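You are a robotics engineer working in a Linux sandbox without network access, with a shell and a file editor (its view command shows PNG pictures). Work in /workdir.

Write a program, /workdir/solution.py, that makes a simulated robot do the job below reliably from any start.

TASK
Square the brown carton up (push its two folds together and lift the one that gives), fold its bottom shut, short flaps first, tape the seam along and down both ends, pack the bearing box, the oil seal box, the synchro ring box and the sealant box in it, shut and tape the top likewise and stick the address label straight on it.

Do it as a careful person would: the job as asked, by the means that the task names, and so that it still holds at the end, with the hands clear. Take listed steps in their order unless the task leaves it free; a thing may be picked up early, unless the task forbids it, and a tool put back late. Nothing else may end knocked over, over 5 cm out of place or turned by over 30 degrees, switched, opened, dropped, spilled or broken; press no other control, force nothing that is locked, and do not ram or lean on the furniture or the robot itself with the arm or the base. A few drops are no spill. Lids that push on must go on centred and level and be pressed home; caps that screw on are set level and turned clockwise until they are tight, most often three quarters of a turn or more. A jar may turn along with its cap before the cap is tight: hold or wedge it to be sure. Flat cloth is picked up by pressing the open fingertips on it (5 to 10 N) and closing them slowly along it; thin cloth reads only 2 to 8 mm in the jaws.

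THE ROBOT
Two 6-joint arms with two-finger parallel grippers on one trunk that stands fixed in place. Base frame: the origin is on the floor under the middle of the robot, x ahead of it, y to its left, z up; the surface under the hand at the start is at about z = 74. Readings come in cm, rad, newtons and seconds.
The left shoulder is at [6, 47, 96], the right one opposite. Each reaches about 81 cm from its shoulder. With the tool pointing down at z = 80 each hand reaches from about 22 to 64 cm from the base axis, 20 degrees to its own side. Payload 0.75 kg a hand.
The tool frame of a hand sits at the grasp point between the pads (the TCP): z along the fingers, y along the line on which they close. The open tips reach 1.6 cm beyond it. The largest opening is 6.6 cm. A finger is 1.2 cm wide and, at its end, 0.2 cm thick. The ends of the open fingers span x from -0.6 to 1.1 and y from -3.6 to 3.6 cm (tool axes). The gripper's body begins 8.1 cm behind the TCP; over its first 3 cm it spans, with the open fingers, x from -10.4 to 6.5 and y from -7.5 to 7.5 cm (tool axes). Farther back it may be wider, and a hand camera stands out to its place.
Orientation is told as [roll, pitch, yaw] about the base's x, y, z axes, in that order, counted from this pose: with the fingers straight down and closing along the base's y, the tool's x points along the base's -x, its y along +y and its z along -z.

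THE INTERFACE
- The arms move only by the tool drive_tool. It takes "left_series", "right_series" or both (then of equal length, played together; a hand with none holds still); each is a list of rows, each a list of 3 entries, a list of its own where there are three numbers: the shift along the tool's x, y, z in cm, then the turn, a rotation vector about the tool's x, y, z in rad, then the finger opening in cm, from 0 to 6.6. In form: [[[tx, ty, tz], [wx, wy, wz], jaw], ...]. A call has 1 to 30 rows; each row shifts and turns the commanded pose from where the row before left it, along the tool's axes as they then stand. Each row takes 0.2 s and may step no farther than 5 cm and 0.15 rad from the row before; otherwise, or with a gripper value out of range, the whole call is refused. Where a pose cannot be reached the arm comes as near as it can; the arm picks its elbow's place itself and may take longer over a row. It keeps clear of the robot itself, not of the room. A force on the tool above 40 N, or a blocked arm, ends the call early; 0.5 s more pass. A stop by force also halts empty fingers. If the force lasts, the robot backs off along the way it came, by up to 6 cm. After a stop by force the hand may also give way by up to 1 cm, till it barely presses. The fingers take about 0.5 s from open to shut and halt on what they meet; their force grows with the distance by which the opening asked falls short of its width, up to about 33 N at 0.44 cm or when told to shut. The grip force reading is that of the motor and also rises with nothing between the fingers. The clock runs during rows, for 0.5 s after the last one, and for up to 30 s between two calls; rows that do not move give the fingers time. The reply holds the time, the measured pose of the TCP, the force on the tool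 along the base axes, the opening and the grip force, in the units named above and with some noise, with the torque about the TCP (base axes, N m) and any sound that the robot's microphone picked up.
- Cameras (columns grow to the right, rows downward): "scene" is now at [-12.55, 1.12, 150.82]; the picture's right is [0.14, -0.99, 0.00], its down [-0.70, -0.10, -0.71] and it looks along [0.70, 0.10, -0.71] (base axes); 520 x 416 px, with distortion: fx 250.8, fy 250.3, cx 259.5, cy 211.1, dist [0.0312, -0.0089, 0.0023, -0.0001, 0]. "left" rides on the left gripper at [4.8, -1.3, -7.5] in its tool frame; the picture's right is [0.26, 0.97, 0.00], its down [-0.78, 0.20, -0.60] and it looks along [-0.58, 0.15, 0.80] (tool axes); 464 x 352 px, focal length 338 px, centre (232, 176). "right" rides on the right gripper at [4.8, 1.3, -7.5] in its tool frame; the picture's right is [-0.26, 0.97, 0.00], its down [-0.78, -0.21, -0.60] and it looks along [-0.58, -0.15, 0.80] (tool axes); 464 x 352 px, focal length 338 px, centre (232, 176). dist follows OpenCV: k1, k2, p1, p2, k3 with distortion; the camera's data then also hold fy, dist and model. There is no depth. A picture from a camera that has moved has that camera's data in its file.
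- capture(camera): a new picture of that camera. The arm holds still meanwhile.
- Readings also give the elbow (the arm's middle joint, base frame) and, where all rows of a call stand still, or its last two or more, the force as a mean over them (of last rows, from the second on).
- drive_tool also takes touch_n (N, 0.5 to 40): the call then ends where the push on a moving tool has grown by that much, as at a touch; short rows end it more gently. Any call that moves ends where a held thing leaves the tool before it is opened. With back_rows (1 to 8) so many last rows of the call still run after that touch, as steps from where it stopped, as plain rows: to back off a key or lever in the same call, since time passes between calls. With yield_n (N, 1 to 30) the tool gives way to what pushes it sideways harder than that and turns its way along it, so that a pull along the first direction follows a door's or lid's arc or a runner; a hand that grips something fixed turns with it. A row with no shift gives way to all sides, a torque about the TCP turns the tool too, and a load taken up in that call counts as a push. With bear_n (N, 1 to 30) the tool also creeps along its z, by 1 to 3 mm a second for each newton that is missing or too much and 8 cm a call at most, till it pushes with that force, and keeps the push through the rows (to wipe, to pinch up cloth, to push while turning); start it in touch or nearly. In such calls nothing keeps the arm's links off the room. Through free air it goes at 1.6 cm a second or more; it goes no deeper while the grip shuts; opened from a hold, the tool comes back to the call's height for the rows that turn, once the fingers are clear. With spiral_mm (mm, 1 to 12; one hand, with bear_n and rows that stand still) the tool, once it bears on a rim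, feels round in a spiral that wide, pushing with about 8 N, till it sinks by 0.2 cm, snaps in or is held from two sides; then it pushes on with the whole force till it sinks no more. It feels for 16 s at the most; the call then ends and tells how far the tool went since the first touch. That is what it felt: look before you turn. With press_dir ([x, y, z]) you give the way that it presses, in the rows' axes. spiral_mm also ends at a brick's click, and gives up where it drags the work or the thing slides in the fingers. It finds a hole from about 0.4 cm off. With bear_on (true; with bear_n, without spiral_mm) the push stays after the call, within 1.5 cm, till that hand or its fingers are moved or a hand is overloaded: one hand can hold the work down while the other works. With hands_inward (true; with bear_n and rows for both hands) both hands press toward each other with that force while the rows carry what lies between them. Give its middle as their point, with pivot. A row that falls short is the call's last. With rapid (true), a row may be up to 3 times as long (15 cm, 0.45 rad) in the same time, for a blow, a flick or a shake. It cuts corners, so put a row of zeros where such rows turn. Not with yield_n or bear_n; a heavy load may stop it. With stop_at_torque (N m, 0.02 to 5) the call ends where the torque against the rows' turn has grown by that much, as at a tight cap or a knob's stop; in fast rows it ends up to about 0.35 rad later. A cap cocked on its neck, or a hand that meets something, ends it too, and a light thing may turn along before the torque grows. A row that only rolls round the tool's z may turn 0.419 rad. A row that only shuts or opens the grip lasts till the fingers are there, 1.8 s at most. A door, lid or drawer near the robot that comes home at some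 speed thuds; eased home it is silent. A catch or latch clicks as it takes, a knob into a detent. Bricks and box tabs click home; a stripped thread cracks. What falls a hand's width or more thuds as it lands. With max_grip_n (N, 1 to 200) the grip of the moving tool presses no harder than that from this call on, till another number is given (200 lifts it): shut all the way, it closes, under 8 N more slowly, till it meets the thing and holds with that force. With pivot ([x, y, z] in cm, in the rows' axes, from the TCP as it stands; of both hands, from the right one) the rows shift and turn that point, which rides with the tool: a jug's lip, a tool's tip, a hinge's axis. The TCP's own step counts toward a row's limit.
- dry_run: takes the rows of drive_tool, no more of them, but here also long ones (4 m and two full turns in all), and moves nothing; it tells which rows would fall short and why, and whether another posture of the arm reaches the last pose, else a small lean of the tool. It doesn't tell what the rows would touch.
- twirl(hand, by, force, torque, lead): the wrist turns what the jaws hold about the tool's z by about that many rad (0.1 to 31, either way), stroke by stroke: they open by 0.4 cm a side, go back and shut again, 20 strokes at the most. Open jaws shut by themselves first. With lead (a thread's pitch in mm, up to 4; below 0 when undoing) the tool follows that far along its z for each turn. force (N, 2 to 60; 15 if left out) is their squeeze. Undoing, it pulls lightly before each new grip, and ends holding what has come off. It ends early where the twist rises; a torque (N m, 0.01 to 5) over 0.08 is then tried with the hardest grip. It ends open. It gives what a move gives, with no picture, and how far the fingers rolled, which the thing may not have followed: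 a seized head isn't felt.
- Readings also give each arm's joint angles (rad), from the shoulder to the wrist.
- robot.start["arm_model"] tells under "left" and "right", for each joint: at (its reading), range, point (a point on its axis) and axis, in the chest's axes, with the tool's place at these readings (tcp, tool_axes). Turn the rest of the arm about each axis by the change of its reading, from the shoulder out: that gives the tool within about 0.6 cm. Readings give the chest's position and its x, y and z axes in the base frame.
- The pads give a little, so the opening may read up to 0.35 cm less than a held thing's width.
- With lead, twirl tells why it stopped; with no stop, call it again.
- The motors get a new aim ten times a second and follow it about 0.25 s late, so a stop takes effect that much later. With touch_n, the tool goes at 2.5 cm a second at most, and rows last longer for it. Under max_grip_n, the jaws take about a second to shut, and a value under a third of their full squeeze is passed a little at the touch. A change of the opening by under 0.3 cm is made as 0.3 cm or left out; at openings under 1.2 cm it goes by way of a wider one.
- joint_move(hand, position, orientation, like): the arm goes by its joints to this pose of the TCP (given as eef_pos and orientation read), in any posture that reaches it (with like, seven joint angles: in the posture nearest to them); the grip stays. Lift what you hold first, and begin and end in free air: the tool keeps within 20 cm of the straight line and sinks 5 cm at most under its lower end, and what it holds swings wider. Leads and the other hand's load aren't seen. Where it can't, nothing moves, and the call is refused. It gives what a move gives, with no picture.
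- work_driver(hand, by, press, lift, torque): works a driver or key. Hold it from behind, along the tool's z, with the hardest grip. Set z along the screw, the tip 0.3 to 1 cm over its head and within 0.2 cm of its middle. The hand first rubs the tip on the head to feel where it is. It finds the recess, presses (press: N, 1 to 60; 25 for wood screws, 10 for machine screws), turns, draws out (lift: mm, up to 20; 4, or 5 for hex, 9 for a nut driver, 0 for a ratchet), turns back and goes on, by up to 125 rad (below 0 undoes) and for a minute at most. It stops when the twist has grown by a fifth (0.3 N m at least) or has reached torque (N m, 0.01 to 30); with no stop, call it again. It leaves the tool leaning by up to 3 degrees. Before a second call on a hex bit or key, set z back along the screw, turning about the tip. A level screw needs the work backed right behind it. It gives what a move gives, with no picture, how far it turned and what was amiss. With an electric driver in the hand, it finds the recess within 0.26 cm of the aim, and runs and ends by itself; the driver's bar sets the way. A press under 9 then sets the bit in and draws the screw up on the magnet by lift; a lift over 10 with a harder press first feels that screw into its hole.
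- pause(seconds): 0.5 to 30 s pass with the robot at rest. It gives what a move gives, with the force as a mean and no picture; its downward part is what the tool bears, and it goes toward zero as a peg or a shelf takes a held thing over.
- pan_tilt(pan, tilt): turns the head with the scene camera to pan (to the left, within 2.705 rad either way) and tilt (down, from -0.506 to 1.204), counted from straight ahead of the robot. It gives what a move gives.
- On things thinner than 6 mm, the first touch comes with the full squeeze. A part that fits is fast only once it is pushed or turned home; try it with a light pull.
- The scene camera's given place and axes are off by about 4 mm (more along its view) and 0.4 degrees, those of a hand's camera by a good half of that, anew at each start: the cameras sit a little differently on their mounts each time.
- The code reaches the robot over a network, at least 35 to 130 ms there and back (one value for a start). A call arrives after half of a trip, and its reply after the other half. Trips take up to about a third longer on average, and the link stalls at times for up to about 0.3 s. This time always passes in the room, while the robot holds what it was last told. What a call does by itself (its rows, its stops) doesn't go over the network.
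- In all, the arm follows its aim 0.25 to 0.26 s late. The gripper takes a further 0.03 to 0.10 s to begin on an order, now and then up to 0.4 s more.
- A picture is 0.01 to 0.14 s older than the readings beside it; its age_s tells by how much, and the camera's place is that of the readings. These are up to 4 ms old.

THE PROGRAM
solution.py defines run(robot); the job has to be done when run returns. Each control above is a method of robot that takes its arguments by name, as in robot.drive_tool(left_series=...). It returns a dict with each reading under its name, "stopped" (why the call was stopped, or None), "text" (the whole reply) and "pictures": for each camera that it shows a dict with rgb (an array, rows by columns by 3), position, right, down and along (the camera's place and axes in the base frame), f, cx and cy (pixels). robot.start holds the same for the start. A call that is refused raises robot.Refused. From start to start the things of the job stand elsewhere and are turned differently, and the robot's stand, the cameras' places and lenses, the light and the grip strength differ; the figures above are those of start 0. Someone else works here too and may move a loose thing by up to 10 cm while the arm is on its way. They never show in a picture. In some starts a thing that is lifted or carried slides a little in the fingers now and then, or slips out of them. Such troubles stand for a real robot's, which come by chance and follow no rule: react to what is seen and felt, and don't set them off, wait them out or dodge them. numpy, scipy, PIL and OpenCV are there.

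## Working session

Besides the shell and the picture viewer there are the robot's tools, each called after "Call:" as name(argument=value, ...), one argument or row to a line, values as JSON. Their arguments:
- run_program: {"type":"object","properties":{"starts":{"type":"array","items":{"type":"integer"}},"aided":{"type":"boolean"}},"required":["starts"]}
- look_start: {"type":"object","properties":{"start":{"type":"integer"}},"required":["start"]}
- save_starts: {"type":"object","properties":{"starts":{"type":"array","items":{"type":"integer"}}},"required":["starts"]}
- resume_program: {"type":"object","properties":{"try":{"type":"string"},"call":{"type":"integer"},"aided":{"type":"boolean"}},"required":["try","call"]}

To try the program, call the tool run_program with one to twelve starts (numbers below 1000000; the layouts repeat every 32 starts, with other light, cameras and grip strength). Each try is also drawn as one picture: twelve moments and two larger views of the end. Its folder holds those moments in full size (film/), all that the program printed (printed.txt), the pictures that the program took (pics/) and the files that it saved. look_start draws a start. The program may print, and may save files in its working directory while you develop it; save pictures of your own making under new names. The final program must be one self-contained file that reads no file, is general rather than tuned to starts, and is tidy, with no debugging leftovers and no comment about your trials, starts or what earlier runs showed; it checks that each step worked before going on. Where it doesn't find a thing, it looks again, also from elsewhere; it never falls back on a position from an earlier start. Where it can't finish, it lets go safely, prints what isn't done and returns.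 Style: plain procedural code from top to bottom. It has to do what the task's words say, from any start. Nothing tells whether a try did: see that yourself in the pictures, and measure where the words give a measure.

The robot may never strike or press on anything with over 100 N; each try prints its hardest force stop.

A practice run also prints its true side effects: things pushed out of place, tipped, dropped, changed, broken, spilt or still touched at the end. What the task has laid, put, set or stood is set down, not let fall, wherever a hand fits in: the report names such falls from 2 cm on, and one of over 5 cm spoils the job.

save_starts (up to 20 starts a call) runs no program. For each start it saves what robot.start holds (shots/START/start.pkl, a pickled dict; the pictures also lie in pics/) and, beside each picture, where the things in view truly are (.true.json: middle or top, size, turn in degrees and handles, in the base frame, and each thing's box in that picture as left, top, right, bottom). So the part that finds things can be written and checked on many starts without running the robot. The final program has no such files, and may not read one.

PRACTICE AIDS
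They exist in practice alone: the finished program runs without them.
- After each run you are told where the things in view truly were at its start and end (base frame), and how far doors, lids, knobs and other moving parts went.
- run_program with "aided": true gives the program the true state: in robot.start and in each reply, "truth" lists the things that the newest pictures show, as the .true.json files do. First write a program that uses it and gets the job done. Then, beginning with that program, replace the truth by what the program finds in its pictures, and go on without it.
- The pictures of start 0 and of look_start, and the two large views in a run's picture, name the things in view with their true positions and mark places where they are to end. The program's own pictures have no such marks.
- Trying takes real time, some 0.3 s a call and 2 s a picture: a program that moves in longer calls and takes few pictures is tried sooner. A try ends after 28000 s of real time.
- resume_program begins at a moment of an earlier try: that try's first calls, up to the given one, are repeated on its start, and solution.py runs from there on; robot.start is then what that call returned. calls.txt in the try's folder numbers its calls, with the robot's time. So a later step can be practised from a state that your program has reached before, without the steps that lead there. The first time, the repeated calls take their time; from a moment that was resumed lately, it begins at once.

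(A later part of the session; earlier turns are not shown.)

Call:
run_program(
  starts=[67,68,70,71,72,74,75,77,78,79,88,90],
  aided=true,
)

```text
start 67: the program ran to its end; ended at 1563 s after 1215 calls; force stops 17, the hardest at 43 N; side effects: none; picture: runs/095_start67/film.png
truly, at the start (base frame, cm): bearing box middle [52.1, 23.1, 76.0], turned 70.0 degrees; brown carton inside top [33.1, -11.9, 81.8], turned -68.0 degrees; oil seal box middle [48.0, 14.4, 75.9], turned 61.0 degrees; synchro ring box middle [39.3, 28.7, 76.4], turned 63.0 degrees; sealant box middle [35.9, 19.7, 76.3], turned 158.0 degrees; address label middle [64.0, 16.6, 81.5], turned -85.0 degrees; order board middle [42.4, 22.1, 74.4], turned 66.0 degrees; brown carton left bottom flap middle [28.0, -10.2, 74.8], turned to 0.0 degrees (shut 90.0, open 0.0); brown carton front bottom flap middle [29.0, -13.6, 74.2], turned to 0.0 degrees (shut 90.0, open 0.0); brown carton left wall middle [35.8, -7.0, 74.8], turned to 2.0 degrees (shut 90.0, open 0.0); brown carton back bottom flap middle [34.7, -27.5, 75.1], turned to 0.0 degrees (shut 90.0, open 0.0); brown carton back wall middle [42.9, -24.1, 75.1], turned to 178.0 degrees (shut 90.0, open 0.0); brown carton left top flap middle [43.7, -3.7, 74.8], turned to 0.0 degrees (shut 90.0, open 0.0); brown carton front top flap middle [45.4, -6.8, 74.2], turned to 0.0 degrees (shut 90.0, open 0.0); brown carton back top flap middle [51.1, -20.7, 75.1], turned to 0.0 degrees (shut 90.0, open 0.0); label feeder middle [66.6, 16.8, 77.7], turned -85.0 degrees
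truly, at the end (base frame, cm): sealant box middle [37.0, -10.6, 78.2], turned -179.0 degrees; red tape gun middle [43.6, -49.8, 76.9], turned -5.0 degrees
truly, parts that move: brown carton left bottom flap turns from 90 (shut) to 0 (open) degrees: 0 at the start, 0 to 105.2 on the way, 89.7 at the end; brown carton front bottom flap turns from 90 (shut) to 0 (open) degrees: 0 at the start, -12.1 to 90.3 on the way, 90 at the end; brown carton left wall turns from 90 (shut) to 0 (open) degrees: 2 at the start, 2 to 135.1 on the way, 89.6 at the end; brown carton back bottom flap turns from 90 (shut) to 0 (open) degrees: 0 at the start, -7 to 90.4 on the way, 90 at the end; brown carton back wall turns from 90 (shut) to 0 (open) degrees: 178 at the start, 45 to 178 on the way, 90.4 at the end; brown carton left top flap turns from 90 (shut) to 0 (open) degrees: 0 at the start, 0 to 114.9 on the way, 89.8 at the end; brown carton front top flap turns from 90 (shut) to 0 (open) degrees: 0 at the start, -62 to 90.2 on the way, 90.1 at the end; brown carton back top flap turns from 90 (shut) to 0 (open) degrees: 0 at the start, -37.4 to 90.4 on the way, 90 at the end
The job is done.

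start 68: the program ran to its end; ended at 1459 s after 1182 calls; force stops 5, the hardest at 50 N; side effects: none; picture: runs/095_start68/film.png
truly, at the start (base frame, cm): brown carton middle [41.4, -11.0, 74.2], turned -65.0 degrees; bearing box middle [51.9, 18.4, 76.0], turned 25.0 degrees; brown carton inside top [37.4, -12.9, 81.8], turned -65.0 degrees; oil seal box middle [42.9, 15.3, 75.9], turned 16.0 degrees; synchro ring box middle [47.0, 31.5, 76.4], turned 18.0 degrees; sealant box middle [38.2, 27.6, 76.3], turned 113.0 degrees; address label middle [64.0, 8.7, 81.5], turned -92.0 degrees; brown carton left bottom flap middle [32.3, -11.5, 74.8], turned to 0.0 degrees (shut 90.0, open 0.0); brown carton front bottom flap middle [33.4, -14.8, 74.2], turned to 0.0 degrees (shut 90.0, open 0.0); brown carton left wall middle [39.9, -7.9, 74.8], turned to 2.0 degrees (shut 90.0, open 0.0); order board middle [44.4, 24.7, 74.4], turned 21.0 degrees; brown carton left top flap middle [47.6, -4.2, 74.8], turned to 0.0 degrees (shut 90.0, open 0.0); brown carton front top flap middle [49.5, -7.3, 74.2], turned to 0.0 degrees (shut 90.0, open 0.0); brown carton back bottom flap middle [39.8, -28.4, 75.1], turned to 0.0 degrees (shut 90.0, open 0.0); brown carton back wall middle [47.8, -24.6, 75.1], turned to 178.0 degrees (shut 90.0, open 0.0); brown carton back top flap middle [55.9, -20.8, 75.1], turned to 0.0 degrees (shut 90.0, open 0.0)
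truly, at the end (base frame, cm): sealant box middle [37.3, -10.3, 78.2], turned -169.0 degrees; red tape gun middle [43.7, -45.4, 76.9], turned -5.0 degrees; order board middle [44.4, 24.7, 74.4], turned 21.0 degrees
truly, parts that move: brown carton left bottom flap turns from 90 (shut) to 0 (open) degrees: 0 at the start, 0 to 104 on the way, 89.7 at the end; brown carton front bottom flap turns from 90 (shut) to 0 (open) degrees: 0 at the start, -8.1 to 90.3 on the way, 90 at the end; brown carton left wall turns from 90 (shut) to 0 (open) degrees: 2 at the start, 2 to 135 on the way, 89.6 at the end; brown carton left top flap turns from 90 (shut) to 0 (open) degrees: 0 at the start, -0.4 to 119.6 on the way, 89.8 at the end; brown carton front top flap turns from 90 (shut) to 0 (open) degrees: 0 at the start, -58.4 to 90.3 on the way, 90.1 at the end; brown carton back bottom flap turns from 90 (shut) to 0 (open) degrees: 0 at the start, -5.7 to 90.3 on the way, 90 at the end; brown carton back wall turns from 90 (shut) to 0 (open) degrees: 178 at the start, 45 to 178 on the way, 90.4 at the end; brown carton back top flap turns from 90 (shut) to 0 (open) degrees: 0 at the start, -38 to 90.3 on the way, 89.9 at the end
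The job is done.

start 70: the program ran to its end; ended at 1246 s after 909 calls; force stops 2, the hardest at 40 N; side effects: none; picture: runs/095_start70/film.png
truly, at the start (base frame, cm): brown carton middle [44.8, -25.6, 74.2], turned -78.0 degrees; bearing box middle [51.8, 4.7, 76.0], turned 76.0 degrees; brown carton inside top [40.4, -26.5, 81.8], turned -78.0 degrees; oil seal box middle [48.5, -4.4, 75.9], turned 67.0 degrees; synchro ring box middle [38.5, 9.1, 76.4], turned 69.0 degrees; sealant box middle [35.9, -0.2, 76.3], turned 164.0 degrees; address label middle [62.8, -11.3, 81.5], turned -92.0 degrees; order board middle [42.2, 2.8, 74.4], turned 72.0 degrees; brown carton left bottom flap middle [35.7, -24.0, 74.8], turned to 0.0 degrees (shut 90.0, open 0.0); brown carton front bottom flap middle [36.1, -27.5, 74.2], turned to 0.0 degrees (shut 90.0, open 0.0); brown carton left wall middle [44.0, -22.2, 74.8], turned to 2.0 degrees (shut 90.0, open 0.0); brown carton back bottom flap middle [39.3, -42.1, 75.1], turned to 0.0 degrees (shut 90.0, open 0.0); brown carton back wall middle [48.0, -40.2, 75.1], turned to 178.0 degrees (shut 90.0, open 0.0); brown carton left top flap middle [52.3, -20.3, 74.8], turned to 0.0 degrees (shut 90.0, open 0.0); brown carton front top flap middle [53.4, -23.7, 74.2], turned to 0.0 degrees (shut 90.0, open 0.0); brown carton back top flap middle [56.7, -38.3, 75.1], turned to 0.0 degrees (shut 90.0, open 0.0)
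truly, at the end (base frame, cm): synchro ring box middle [40.2, -17.3, 76.2], turned -3.0 degrees; sealant box middle [31.1, -17.3, 78.2], turned 177.0 degrees; red tape gun middle [43.4, -69.7, 76.9], turned -10.0 degrees
truly, parts that move: brown carton left bottom flap turns from 90 (shut) to 0 (open) degrees: 0 at the start, 0 to 112.5 on the way, 89.7 at the end; brown carton front bottom flap turns from 90 (shut) to 0 (open) degrees: 0 at the start, -9.5 to 90.4 on the way, 90 at the end; brown carton left wall turns from 90 (shut) to 0 (open) degrees: 2 at the start, 2 to 135.1 on the way, 89.8 at the end; brown carton back bottom flap turns from 90 (shut) to 0 (open) degrees: 0 at the start, -8.3 to 90.4 on the way, 90 at the end; brown carton back wall turns from 90 (shut) to 0 (open) degrees: 178 at the start, 45 to 178 on the way, 90.2 at the end; brown carton left top flap turns from 90 (shut) to 0 (open) degrees: 0 at the start, 0 to 122 on the way, 89.7 at the end; brown carton front top flap turns from 90 (shut) to 0 (open) degrees: 0 at the start, -58.4 to 90 on the way, 90 at the end; brown carton back top flap turns from 90 (shut) to 0 (open) degrees: 0 at the start, -37.3 to 90.3 on the way, 89.8 at the end
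The job is done.

start 71: the program ran to its end; ended at 961 s after 844 calls; force stops 2, the hardest at 44 N; side effects: none; picture: runs/095_start71/film.png
truly, at the start (base frame, cm): bearing box middle [35.9, 32.1, 76.0], turned 179.0 degrees; brown carton inside top [28.8, -5.5, 81.8], turned -91.0 degrees; oil seal box middle [45.4, 30.9, 75.9], turned 170.0 degrees; synchro ring box middle [34.6, 18.2, 76.4], turned 172.0 degrees; sealant box middle [44.2, 17.8, 76.3], turned -93.0 degrees; address label middle [58.7, 9.5, 81.5], turned -94.0 degrees; order board middle [39.9, 23.2, 74.4], turned 175.0 degrees; brown carton left wall middle [33.3, -2.1, 74.8], turned to 2.0 degrees (shut 90.0, open 0.0); brown carton left top flap middle [41.8, -2.2, 74.8], turned to 0.0 degrees (shut 90.0, open 0.0); brown carton front top flap middle [42.1, -5.7, 74.2], turned to 0.0 degrees (shut 90.0, open 0.0); brown carton left bottom flap middle [24.8, -2.0, 74.8], turned to 0.0 degrees (shut 90.0, open 0.0); brown carton front bottom flap middle [24.4, -5.5, 74.2], turned to 0.0 degrees (shut 90.0, open 0.0); brown carton back wall middle [33.1, -20.6, 75.1], turned to 178.0 degrees (shut 90.0, open 0.0); brown carton back top flap middle [41.9, -20.7, 75.1], turned to 0.0 degrees (shut 90.0, open 0.0); brown carton back bottom flap middle [24.2, -20.4, 75.1], turned to 0.0 degrees (shut 90.0, open 0.0); label feeder middle [61.3, 9.3, 77.7], turned -94.0 degrees
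truly, at the end (base frame, cm): bearing box middle [35.9, 32.3, 76.0], turned 179.0 degrees; oil seal box middle [45.4, 31.1, 75.9], turned 170.0 degrees; synchro ring box middle [34.7, 18.3, 76.4], turned 172.0 degrees; sealant box middle [44.2, 18.0, 76.3], turned -93.0 degrees; address label middle [58.7, 9.5, 81.5], turned -94.0 degrees; red tape gun middle [40.9, -44.7, 76.9], turned 24.0 degrees
truly, parts that move: brown carton left wall turns from 90 (shut) to 0 (open) degrees: 2 at the start, 2 to 135.1 on the way, 89.8 at the end; brown carton left top flap turns from 90 (shut) to 0 (open) degrees: 0 at the start, -0.1 to 0 on the way, -0 at the end; brown carton front top flap turns from 90 (shut) to 0 (open) degrees: 0 at the start, -12.1 to 14.2 on the way, 0.1 at the end; brown carton left bottom flap turns from 90 (shut) to 0 (open) degrees: 0 at the start, -0.1 to 101 on the way, 90 at the end; brown carton front bottom flap turns from 90 (shut) to 0 (open) degrees: 0 at the start, -12.2 to 90.1 on the way, 90 at the end; brown carton back wall turns from 90 (shut) to 0 (open) degrees: 178 at the start, 45 to 178 on the way, 90.3 at the end; brown carton back top flap turns from 90 (shut) to 0 (open) degrees: 0 at the start, -4.1 to 6.1 on the way, 1.5 at the end; brown carton back bottom flap turns from 90 (shut) to 0 (open) degrees: 0 at the start, -4.6 to 90.4 on the way, 89.3 at the end
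Stopped, as the tape does not reach down the near end. Not done: shutting and taping its bottom, turning it over, opening its top, packing the bearing box, packing the oil seal box, packing the synchr

start 72: the program ran to its end; ended at 702 s after 538 calls; force stops 4, the hardest at 49 N; side effects: none; picture: runs/095_start72/film.png
truly, at the start (base frame, cm): bearing box middle [42.8, 17.0, 76.0], turned -84.0 degrees; brown carton inside top [39.2, -4.4, 81.8], turned -99.0 degrees; oil seal box middle [42.8, 26.6, 75.9], turned -93.0 degrees; synchro ring box middle [56.8, 17.4, 76.4], turned -91.0 degrees; sealant box middle [56.0, 27.0, 76.3], turned 4.0 degrees; address label middle [69.5, 18.5, 81.5], turned -91.0 degrees; brown carton front bottom flap middle [34.8, -3.7, 74.2], turned to 0.0 degrees (shut 90.0, open 0.0); brown carton back bottom flap middle [32.6, -18.5, 75.1], turned to 0.0 degrees (shut 90.0, open 0.0); brown carton left bottom flap middle [35.7, -0.3, 74.8], turned to 0.0 degrees (shut 90.0, open 0.0); order board middle [51.2, 22.0, 74.4], turned -88.0 degrees; brown carton back wall middle [41.3, -19.8, 75.1], turned to 178.0 degrees (shut 90.0, open 0.0); brown carton left wall middle [44.1, -1.6, 74.8], turned to 2.0 degrees (shut 90.0, open 0.0); brown carton front top flap middle [52.4, -6.4, 74.2], turned to 0.0 degrees (shut 90.0, open 0.0); brown carton left top flap middle [52.5, -2.8, 74.8], turned to 0.0 degrees (shut 90.0, open 0.0); brown carton back top flap middle [50.1, -21.2, 75.1], turned to 0.0 degrees (shut 90.0, open 0.0); label feeder middle [72.1, 18.5, 77.7], turned -91.0 degrees
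truly, at the end (base frame, cm): synchro ring box middle [59.4, 17.0, 76.4], turned -93.0 degrees; sealant box middle [56.0, 27.0, 76.3], turned 4.0 degrees; address label middle [69.5, 18.5, 81.5], turned -91.0 degrees; label feeder middle [72.1, 18.5, 77.7], turned -91.0 degrees; order board middle [51.2, 22.0, 74.4], turned -88.0 degrees; brown carton back top flap middle [39.1, -30.2, 88.0], turned to -16.1 degrees (shut 90.0, open 0.0); blue work shorts middle [91.1, 27.5, 77.3], its own corners (two of the hem, then the upper outer ends) [[85.8, 28.3, 74.1], [86.3, 16.6, 74.1], [97.2, 15.2, 74.3], [99.9, 30.2, 74.3]], the middle of its top edge [92.7, 19.7, 74.1], 18% lying open; carton leaflet middle [76.7, -14.2, 87.3], turned -86.0 degrees; brown carton right top flap middle [50.3, -21.4, 87.8], turned to -1.5 degrees (shut 90.0, open 0.0); red tape gun middle [48.1, -39.0, 76.9], turned -4.0 degrees
truly, parts that move: brown carton front bottom flap turns from 90 (shut) to 0 (open) degrees: 0 at the start, -10.3 to 90.3 on the way, 90.1 at the end; brown carton back bottom flap turns from 90 (shut) to 0 (open) degrees: 0 at the start, -6.5 to 90.4 on the way, 89.8 at the end; brown carton left bottom flap turns from 90 (shut) to 0 (open) degrees: 0 at the start, 0 to 107.7 on the way, 89.8 at the end; brown carton back wall turns from 90 (shut) to 0 (open) degrees: 178 at the start, 45 to 178 on the way, 90.2 at the end; brown carton left wall turns from 90 (shut) to 0 (open) degrees: 2 at the start, 2 to 135.1 on the way, 89.8 at the end; brown carton front top flap turns from 90 (shut) to 0 (open) degrees: 0 at the start, -57.8 to 10.1 on the way, -26.9 at the end; brown carton left top flap turns from 90 (shut) to 0 (open) degrees: 0 at the start, -0.6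 to 0.9 on the way, -0.6 at the end; brown carton back top flap turns from 90 (shut) to 0 (open) degrees: 0 at the start, -37.8 to 7 on the way, -16.1 at the end
Stopped, as the synchro ring box has been moved. Not done: packing the synchro ring box, packing the sealant box, shutting and taping its top, putting the label on, pressing the label down, seeing the

start 74: the program ran to its end; ended at 1152 s after 861 calls; force stops 4, the hardest at 41 N; side effects: none; picture: runs/095_start74/film.png
truly, at the start (base frame, cm): brown carton middle [44.9, -8.1, 74.2], turned -72.0 degrees; bearing box middle [39.0, 12.8, 76.0], turned -41.0 degrees; brown carton inside top [40.6, -9.4, 81.8], turned -72.0 degrees; oil seal box middle [32.4, 19.8, 75.9], turned -50.0 degrees; synchro ring box middle [48.9, 22.6, 76.4], turned -48.0 degrees; sealant box middle [41.8, 29.1, 76.3], turned 47.0 degrees; address label middle [63.9, 12.6, 81.5], turned -91.0 degrees; order board middle [41.6, 22.2, 74.4], turned -45.0 degrees; brown carton left bottom flap middle [35.7, -7.3, 74.8], turned to 0.0 degrees (shut 90.0, open 0.0); brown carton front bottom flap middle [36.4, -10.7, 74.2], turned to 0.0 degrees (shut 90.0, open 0.0); brown carton left wall middle [43.8, -4.7, 74.8], turned to 2.0 degrees (shut 90.0, open 0.0); brown carton back bottom flap middle [40.9, -25.0, 75.1], turned to 0.0 degrees (shut 90.0, open 0.0); brown carton left top flap middle [51.9, -2.2, 74.8], turned to 0.0 degrees (shut 90.0, open 0.0); brown carton back wall middle [49.4, -22.4, 75.1], turned to 178.0 degrees (shut 90.0, open 0.0); label feeder middle [66.5, 12.6, 77.7], turned -91.0 degrees; brown carton front top flap middle [53.3, -5.4, 74.2], turned to 0.1 degrees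 (shut 90.0, open 0.0)
truly, at the end (base frame, cm): sealant box middle [37.7, -10.6, 78.2], turned 4.0 degrees; red tape gun middle [44.9, -48.8, 76.9], turned 18.0 degrees
truly, parts that move: brown carton left bottom flap turns from 90 (shut) to 0 (open) degrees: 0 at the start, 0 to 106.8 on the way, 89.7 at the end; brown carton front bottom flap turns from 90 (shut) to 0 (open) degrees: 0 at the start, -9.2 to 90.3 on the way, 90 at the end; brown carton left wall turns from 90 (shut) to 0 (open) degrees: 2 at the start, 2 to 135.1 on the way, 89.9 at the end; brown carton back bottom flap turns from 90 (shut) to 0 (open) degrees: 0 at the start, -4.1 to 90.4 on the way, 90 at the end; brown carton left top flap turns from 90 (shut) to 0 (open) degrees: 0 at the start, 0 to 122 on the way, 89.8 at the end; brown carton back wall turns from 90 (shut) to 0 (open) degrees: 178 at the start, 45 to 178 on the way, 90.1 at the end; brown carton front top flap turns from 90 (shut) to 0 (open) degrees: 0.1 at the start, -57.1 to 90.2 on the way, 90.1 at the end; brown carton back top flap turns from 90 (shut) to 0 (open) degrees: -0 at the start, -36.8 to 90.4 on the way, 90 at the end
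The job is done.

start 75: the program ran to its end; ended at 1190 s after 874 calls; force stops 3, the hardest at 53 N; side effects: none; picture: runs/095_start75/film.png
truly, at the start (base frame, cm): brown carton middle [39.5, 0.9, 74.2], turned -100.0 degrees; bearing box middle [48.5, 29.7, 76.0], turned 91.0 degrees; brown carton inside top [35.1, 1.7, 81.8], turned -100.0 degrees; oil seal box middle [47.7, 20.1, 75.9], turned 82.0 degrees; synchro ring box middle [34.5, 30.4, 76.4], turned 84.0 degrees; sealant box middle [34.5, 20.8, 76.3], turned 179.0 degrees; address label middle [61.5, 16.0, 81.5], turned -76.0 degrees; brown carton front bottom flap middle [30.7, 2.4, 74.2], turned to 0.0 degrees (shut 90.0, open 0.0); brown carton left bottom flap middle [31.7, 5.8, 74.8], turned to 0.0 degrees (shut 90.0, open 0.0); brown carton back bottom flap middle [28.2, -12.4, 75.1], turned to 0.0 degrees (shut 90.0, open 0.0); brown carton left wall middle [40.1, 4.4, 74.8], turned to 2.0 degrees (shut 90.0, open 0.0); brown carton back wall middle [37.0, -13.8, 75.1], turned to 178.0 degrees (shut 90.0, open 0.0); order board middle [39.8, 25.3, 74.4], turned 87.0 degrees; brown carton left top flap middle [48.4, 3.0, 74.8], turned to 0.0 degrees (shut 90.0, open 0.0); brown carton front top flap middle [48.2, -0.6, 74.2], turned to 0.0 degrees (shut 90.0, open 0.0); brown carton back top flap middle [45.7, -15.3, 75.1], turned to 0.0 degrees (shut 90.0, open 0.0)
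truly, at the end (base frame, cm): sealant box middle [38.4, -10.4, 78.2], turned 179.0 degrees; red tape gun middle [44.0, -42.6, 76.9], turned 1.0 degrees; order board middle [39.8, 25.3, 74.4], turned 87.0 degrees
truly, parts that move: brown carton front bottom flap turns from 90 (shut) to 0 (open) degrees: 0 at the start, -7.5 to 90.2 on the way, 90 at the end; brown carton left bottom flap turns from 90 (shut) to 0 (open) degrees: 0 at the start, -0.1 to 104.4 on the way, 89.7 at the end; brown carton back bottom flap turns from 90 (shut) to 0 (open) degrees: 0 at the start, -5.3 to 90.4 on the way, 90 at the end; brown carton left wall turns from 90 (shut) to 0 (open) degrees: 2 at the start, 2 to 135.1 on the way, 89.7 at the end; brown carton back wall turns from 90 (shut) to 0 (open) degrees: 178 at the start, 45 to 178 on the way, 90.3 at the end; brown carton left top flap turns from 90 (shut) to 0 (open) degrees: 0 at the start, 0 to 122 on the way, 89.9 at the end; brown carton front top flap turns from 90 (shut) to 0 (open) degrees: 0 at the start, -55.1 to 90.3 on the way, 90.2 at the end; brown carton back top flap turns from 90 (shut) to 0 (open) degrees: 0 at the start, -36.9 to 90.3 on the way, 90.1 at the end
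The job is done.

start 77: the program ran to its end; ended at 121 s after 90 calls; force stops 1, the hardest at 40 N; side effects: none; picture: runs/095_start77/film.png
truly, at the start (base frame, cm): brown carton middle [40.9, -8.8, 74.2], turned -83.0 degrees; bearing box middle [45.5, 15.4, 76.0], turned 16.0 degrees; brown carton inside top [36.5, -9.3, 81.8], turned -83.0 degrees; oil seal box middle [36.0, 13.8, 75.9], turned 7.0 degrees; synchro ring box middle [42.7, 29.2, 76.4], turned 9.0 degrees; sealant box middle [33.4, 26.7, 76.3], turned 104.0 degrees; address label middle [58.8, 12.1, 81.5], turned -73.0 degrees; brown carton left bottom flap middle [32.1, -6.4, 74.8], turned to 0.0 degrees (shut 90.0, open 0.0); brown carton front bottom flap middle [32.1, -9.9, 74.2], turned to 0.0 degrees (shut 90.0, open 0.0); brown carton left wall middle [40.5, -5.3, 74.8], turned to 2.0 degrees (shut 90.0, open 0.0); brown carton back bottom flap middle [34.0, -24.8, 75.1], turned to 0.0 degrees (shut 90.0, open 0.0); brown carton left top flap middle [48.9, -4.2, 74.8], turned to 0.0 degrees (shut 90.0, open 0.0); brown carton back wall middle [42.8, -23.6, 75.1], turned to 178.0 degrees (shut 90.0, open 0.0); brown carton front top flap middle [49.8, -7.6, 74.2], turned to 0.0 degrees (shut 90.0, open 0.0); brown carton back top flap middle [51.6, -22.5, 75.1], turned to 0.0 degrees (shut 90.0, open 0.0); order board middle [39.1, 22.8, 74.4], turned 12.0 degrees
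truly, at the end (base frame, cm): brown carton middle [43.2, -1.9, 86.6], turned 179.0 degrees; bearing box middle [45.5, 15.4, 76.0], turned 16.0 degrees; oil seal box middle [36.0, 13.8, 75.9], turned 7.0 degrees; synchro ring box middle [42.7, 29.2, 76.4], turned 9.0 degrees; address label middle [58.8, 12.1, 81.5], turned -73.0 degrees; brown carton left wall middle [53.4, -9.7, 86.6], turned to 83.4 degrees (shut 90.0, open 0.0); brown carton front top flap middle [43.2, -2.0, 77.8], turned to 1.5 degrees (shut 90.0, open 0.0); brown carton left top flap middle [53.4, -9.7, 78.2], turned to -0.2 degrees (shut 90.0, open 0.0); red tape gun middle [45.4, -43.1, 76.9], turned -16.0 degrees; order board middle [39.1, 22.8, 74.4], turned 12.0 degrees; label feeder middle [61.3, 12.8, 77.7], turned -73.0 degrees
truly, parts that move: brown carton left bottom flap turns from 90 (shut) to 0 (open) degrees: 0 at the start, 0 to 0 on the way, -0 at the end; brown carton front bottom flap turns from 90 (shut) to 0 (open) degrees: 0 at the start, 0 to 1.2 on the way, 1.1 at the end; brown carton left wall turns from 90 (shut) to 0 (open) degrees: 2 at the start, 2 to 135.1 on the way, 83.4 at the end; brown carton back bottom flap turns from 90 (shut) to 0 (open) degrees: 0 at the start, -4.5 to 5.4 on the way, -2.2 at the end; brown carton left top flap turns from 90 (shut) to 0 (open) degrees: 0 at the start, -0.2 to 0 on the way, -0.2 at the end; brown carton back wall turns from 90 (shut) to 0 (open) degrees: 178 at the start, 45 to 178 on the way, 96.6 at the end; brown carton front top flap turns from 90 (shut) to 0 (open) degrees: 0 at the start, 0 to 1.5 on the way, 1.5 at the end; brown carton back top flap turns from 90 (shut) to 0 (open) degrees: 0 at the start,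 -1.4 to 0.7 on the way, 0.7 at the end
Stopped, as the right arm does not reach [ 55.  -6. 103.]. Not done: shutting and taping its bottom, turning it over, opening its top, packing the bearing box, packing the oil seal box, packing the sy

start 78: the program ran to its end; ended at 1231 s after 891 calls; force stops 7, the hardest at 48 N; side effects: none; picture: runs/095_start78/film.png
truly, at the start (base frame, cm): bearing box middle [32.7, 14.4, 76.0], turned -83.0 degrees; brown carton inside top [34.8, -14.4, 81.8], turned -60.0 degrees; oil seal box middle [32.5, 24.0, 75.9], turned -92.0 degrees; synchro ring box middle [46.7, 15.2, 76.4], turned -90.0 degrees; sealant box middle [45.7, 24.7, 76.3], turned 5.0 degrees; address label middle [60.6, 17.4, 81.5], turned -90.0 degrees; order board middle [41.0, 19.7, 74.4], turned -87.0 degrees; brown carton front bottom flap middle [31.0, -16.6, 74.2], turned to 0.0 degrees (shut 90.0, open 0.0); brown carton left bottom flap middle [29.5, -13.4, 74.8], turned to 0.0 degrees (shut 90.0, open 0.0); brown carton left wall middle [36.9, -9.1, 74.8], turned to 2.0 degrees (shut 90.0, open 0.0); brown carton back wall middle [46.2, -25.1, 75.1], turned to 178.0 degrees (shut 90.0, open 0.0); brown carton back bottom flap middle [38.5, -29.5, 75.1], turned to 0.0 degrees (shut 90.0, open 0.0); brown carton front top flap middle [46.3, -7.6, 74.2], turned to 0.0 degrees (shut 90.0, open 0.0); brown carton left top flap middle [44.2, -4.8, 74.8], turned to 0.0 degrees (shut 90.0, open 0.0); brown carton back top flap middle [53.9, -20.6, 75.1], turned to 0.0 degrees (shut 90.0, open 0.0); label feeder middle [63.2, 17.4, 77.7], turned -90.0 degrees
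truly, at the end (base frame, cm): sealant box middle [37.6, -10.3, 78.2], turned -2.0 degrees; address label middle [39.3, -9.8, 84.6], turned -93.0 degrees; red tape gun middle [42.5, -45.6, 76.9], turned -5.0 degrees
truly, parts that move: brown carton front bottom flap turns from 90 (shut) to 0 (open) degrees: 0 at the start, -15.4 to 90.2 on the way, 90 at the end; brown carton left bottom flap turns from 90 (shut) to 0 (open) degrees: 0 at the start, -0.2 to 105.1 on the way, 89.7 at the end; brown carton left wall turns from 90 (shut) to 0 (open) degrees: 2 at the start, 2 to 135.1 on the way, 89.8 at the end; brown carton back wall turns from 90 (shut) to 0 (open) degrees: 178 at the start, 45 to 178 on the way, 90.2 at the end; brown carton back bottom flap turns from 90 (shut) to 0 (open) degrees: 0 at the start, -6.5 to 90.4 on the way, 90 at the end; brown carton front top flap turns from 90 (shut) to 0 (open) degrees: 0 at the start, -59.7 to 90.2 on the way, 90.2 at the end; brown carton left top flap turns from 90 (shut) to 0 (open) degrees: 0 at the start, -0.5 to 119 on the way, 89.9 at the end; brown carton back top flap turns from 90 (shut) to 0 (open) degrees: 0 at the start, -36.9 to 90.4 on the way, 90.1 at the end
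The job is done.

start 79: the program ran to its end; ended at 1137 s after 860 calls; force stops 1, the hardest at 44 N; side effects: none; picture: runs/095_start79/film.png
truly, at the start (base frame, cm): brown carton middle [42.5, -2.5, 74.2], turned -90.0 degrees; bearing box middle [33.5, 17.7, 76.0], turned -86.0 degrees; brown carton inside top [38.0, -2.5, 81.8], turned -90.0 degrees; oil seal box middle [33.8, 27.3, 75.9], turned -95.0 degrees; synchro ring box middle [47.5, 17.7, 76.4], turned -93.0 degrees; sealant box middle [47.0, 27.3, 76.3], turned 2.0 degrees; address label middle [63.4, 18.0, 81.5], turned -90.0 degrees; brown carton front bottom flap middle [33.6, -2.5, 74.2], turned to 0.0 degrees (shut 90.0, open 0.0); brown carton left bottom flap middle [34.0, 1.0, 74.8], turned to 0.0 degrees (shut 90.0, open 0.0); brown carton back bottom flap middle [33.6, -17.5, 75.1], turned to 0.0 degrees (shut 90.0, open 0.0); brown carton left wall middle [42.5, 1.0, 74.8], turned to 2.0 degrees (shut 90.0, open 0.0); brown carton back wall middle [42.5, -17.5, 75.1], turned to 178.0 degrees (shut 90.0, open 0.0); brown carton left top flap middle [51.0, 1.0, 74.8], turned to 0.0 degrees (shut 90.0, open 0.0); brown carton front top flap middle [51.4, -2.5, 74.2], turned to 0.0 degrees (shut 90.0, open 0.0); order board middle [42.0, 22.5, 74.4], turned -90.0 degrees; brown carton back top flap middle [51.4, -17.5, 75.1], turned to 0.0 degrees (shut 90.0, open 0.0)
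truly, at the end (base frame, cm): sealant box middle [38.8, -11.4, 78.1], turned 2.0 degrees; red tape gun middle [45.4, -40.0, 76.9], turned -1.0 degrees; order board middle [42.0, 22.5, 74.4], turned -90.0 degrees
truly, parts that move: brown carton front bottom flap turns from 90 (shut) to 0 (open) degrees: 0 at the start, -5.6 to 90.3 on the way, 90 at the end; brown carton left bottom flap turns from 90 (shut) to 0 (open) degrees: 0 at the start, -0.7 to 114 on the way, 89.7 at the end; brown carton back bottom flap turns from 90 (shut) to 0 (open) degrees: 0 at the start, -8.5 to 90.4 on the way, 90 at the end; brown carton left wall turns from 90 (shut) to 0 (open) degrees: 2 at the start, 2 to 135 on the way, 89.1 at the end; brown carton back wall turns from 90 (shut) to 0 (open) degrees: 178 at the start, 45 to 178 on the way, 90.9 at the end; brown carton left top flap turns from 90 (shut) to 0 (open) degrees: 0 at the start, 0 to 118.8 on the way, 89.7 at the end; brown carton front top flap turns from 90 (shut) to 0 (open) degrees: 0 at the start, -51.9 to 90.1 on the way, 90 at the end; brown carton back top flap turns from 90 (shut) to 0 (open) degrees: 0 at the start, -38.2 to 90.3 on the way, 89.8 at the end
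The job is done.

start 88: the program ran to its end; ended at 1398 s after 1021 calls; force stops 7, the hardest at 46 N; side effects: none; picture: runs/095_start88/film.png
truly, at the start (base frame, cm): bearing box middle [39.9, 13.7, 76.0], turned -13.0 degrees; brown carton inside top [36.6, -10.3, 81.8], turned -86.0 degrees; oil seal box middle [30.8, 16.8, 75.9], turned -22.0 degrees; synchro ring box middle [44.0, 27.1, 76.4], turned -20.0 degrees; sealant box middle [34.7, 29.4, 76.3], turned 75.0 degrees; address label middle [59.4, 8.3, 81.5], turned -62.0 degrees; order board middle [37.8, 23.2, 74.4], turned -17.0 degrees; brown carton left bottom flap middle [32.4, -7.0, 74.8], turned to 0.0 degrees (shut 90.0, open 0.0); brown carton front bottom flap middle [32.2, -10.6, 74.2], turned to 0.0 degrees (shut 90.0, open 0.0); label feeder middle [61.7, 9.5, 77.7], turned -62.0 degrees; brown carton back bottom flap middle [33.2, -25.5, 75.1], turned to 0.0 degrees (shut 90.0, open 0.0); brown carton left wall middle [40.9, -6.5, 74.8], turned to 2.0 degrees (shut 90.0, open 0.0); brown carton back wall middle [42.1, -24.9, 75.1], turned to 178.0 degrees (shut 90.0, open 0.0); brown carton left top flap middle [49.3, -5.9, 74.8], turned to 0.0 degrees (shut 90.0, open 0.0); brown carton front top flap middle [50.0, -9.4, 74.2], turned to 0.0 degrees (shut 90.0, open 0.0); brown carton back top flap middle [50.9, -24.3, 75.1], turned to 0.0 degrees (shut 90.0, open 0.0)
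truly, at the end (base frame, cm): sealant box middle [39.6, -11.5, 78.2], turned -4.0 degrees; red tape gun middle [43.1, -46.8, 76.9], turned -3.0 degrees; order board middle [37.8, 23.2, 74.4], turned -17.0 degrees
truly, parts that move: brown carton left bottom flap turns from 90 (shut) to 0 (open) degrees: 0 at the start, 0 to 108.3 on the way, 89.7 at the end; brown carton front bottom flap turns from 90 (shut) to 0 (open) degrees: 0 at the start, -16 to 90.3 on the way, 90 at the end; brown carton back bottom flap turns from 90 (shut) to 0 (open) degrees: 0 at the start, -7.6 to 90.4 on the way, 90 at the end; brown carton left wall turns from 90 (shut) to 0 (open) degrees: 2 at the start, 2 to 135.1 on the way, 89.8 at the end; brown carton back wall turns from 90 (shut) to 0 (open) degrees: 178 at the start, 45 to 178 on the way, 90.2 at the end; brown carton left top flap turns from 90 (shut) to 0 (open) degrees: 0 at the start, 0 to 118.6 on the way, 89.8 at the end; brown carton front top flap turns from 90 (shut) to 0 (open) degrees: 0 at the start, -56.3 to 90.2 on the way, 90.1 at the end; brown carton back top flap turns from 90 (shut) to 0 (open) degrees: 0 at the start, -38.2 to 90.4 on the way, 90 at the end
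The job is done.

start 90: the program ran to its end; ended at 600 s after 459 calls; force stops 2, the hardest at 40 N; side effects: sp seal was dropped, not set down; oil seal box was let fall 5 cm into its place; picture: runs/095_start90/film.png
truly, at the start (base frame, cm): bearing box middle [30.3, 3.3, 76.0], turned -86.0 degrees; brown carton inside top [32.6, -27.0, 81.8], turned -85.0 degrees; oil seal box middle [30.6, 12.9, 75.9], turned -95.0 degrees; synchro ring box middle [44.3, 3.3, 76.4], turned -93.0 degrees; sealant box middle [43.8, 12.9, 76.3], turned 2.0 degrees; address label middle [60.4, -6.8, 81.5], turned -83.0 degrees; order board middle [38.8, 8.1, 74.4], turned -90.0 degrees; brown carton back top flap middle [47.1, -40.9, 75.1], turned to 0.0 degrees (shut 90.0, open 0.0); brown carton back wall middle [38.2, -41.6, 75.1], turned to 178.0 degrees (shut 90.0, open 0.0); brown carton front top flap middle [45.9, -25.9, 74.2], turned to 0.0 degrees (shut 90.0, open 0.0); brown carton left top flap middle [45.2, -22.4, 74.8], turned to 0.0 degrees (shut 90.0, open 0.0); brown carton left wall middle [36.7, -23.1, 74.8], turned to 2.0 degrees (shut 90.0, open 0.0); brown carton back bottom flap middle [29.4, -42.3, 75.1], turned to 0.0 degrees (shut 90.0, open 0.0); carton leaflet middle [68.6, -41.4, 87.3], turned -94.0 degrees; brown carton front bottom flap middle [28.2, -27.3, 74.2], turned to 0.0 degrees (shut 90.0, open 0.0); brown carton left bottom flap middle [28.3, -23.8, 74.8], turned to 0.0 degrees (shut 90.0, open 0.0)
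truly, at the end (base frame, cm): oil seal box middle [32.0, -7.3, 75.0], turned -46.0 degrees; synchro ring box middle [44.3, 3.3, 76.4], turned -93.0 degrees; sealant box middle [43.8, 12.9, 76.3], turned 2.0 degrees; address label middle [60.4, -6.8, 81.5], turned -83.0 degrees; order board middle [38.8, 8.1, 74.4], turned -90.0 degrees; label feeder middle [63.0, -6.4, 77.7], turned -83.0 degrees
truly, parts that move: brown carton back top flap turns from 90 (shut) to 0 (open) degrees: 0 at the start, -37.3 to 11.1 on the way, -13.6 at the end; brown carton back wall turns from 90 (shut) to 0 (open) degrees: 178 at the start, 45 to 178 on the way, 90.1 at the end; brown carton front top flap turns from 90 (shut) to 0 (open) degrees: 0 at the start, -61.8 to 5.2 on the way, -28.5 at the end; brown carton left top flap turns from 90 (shut) to 0 (open) degrees: 0 at the start, 0 to 1.7 on the way, 0.6 at the end; brown carton left wall turns from 90 (shut) to 0 (open) degrees: 2 at the start, 2 to 112.1 on the way, 89.9 at the end; brown carton back bottom flap turns from 90 (shut) to 0 (open) degrees: 0 at the start, -4.8 to 90.4 on the way, 89.8 at the end; brown carton front bottom flap turns from 90 (shut) to 0 (open) degrees: 0 at the start, -11.9 to 90.3 on the way, 90.1 at the end; brown carton left bottom flap turns from 90 (shut) to 0 (open) degrees: 0 at the start, -0.7 to 99.2 on the way, 89.7 at the end
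Stopped, as the carton is nowhere to be seen. Not done: packing the oil seal box, packing the synchro ring box, packing the sealant box, shutting and taping its top, putting the label on, pressing the
```

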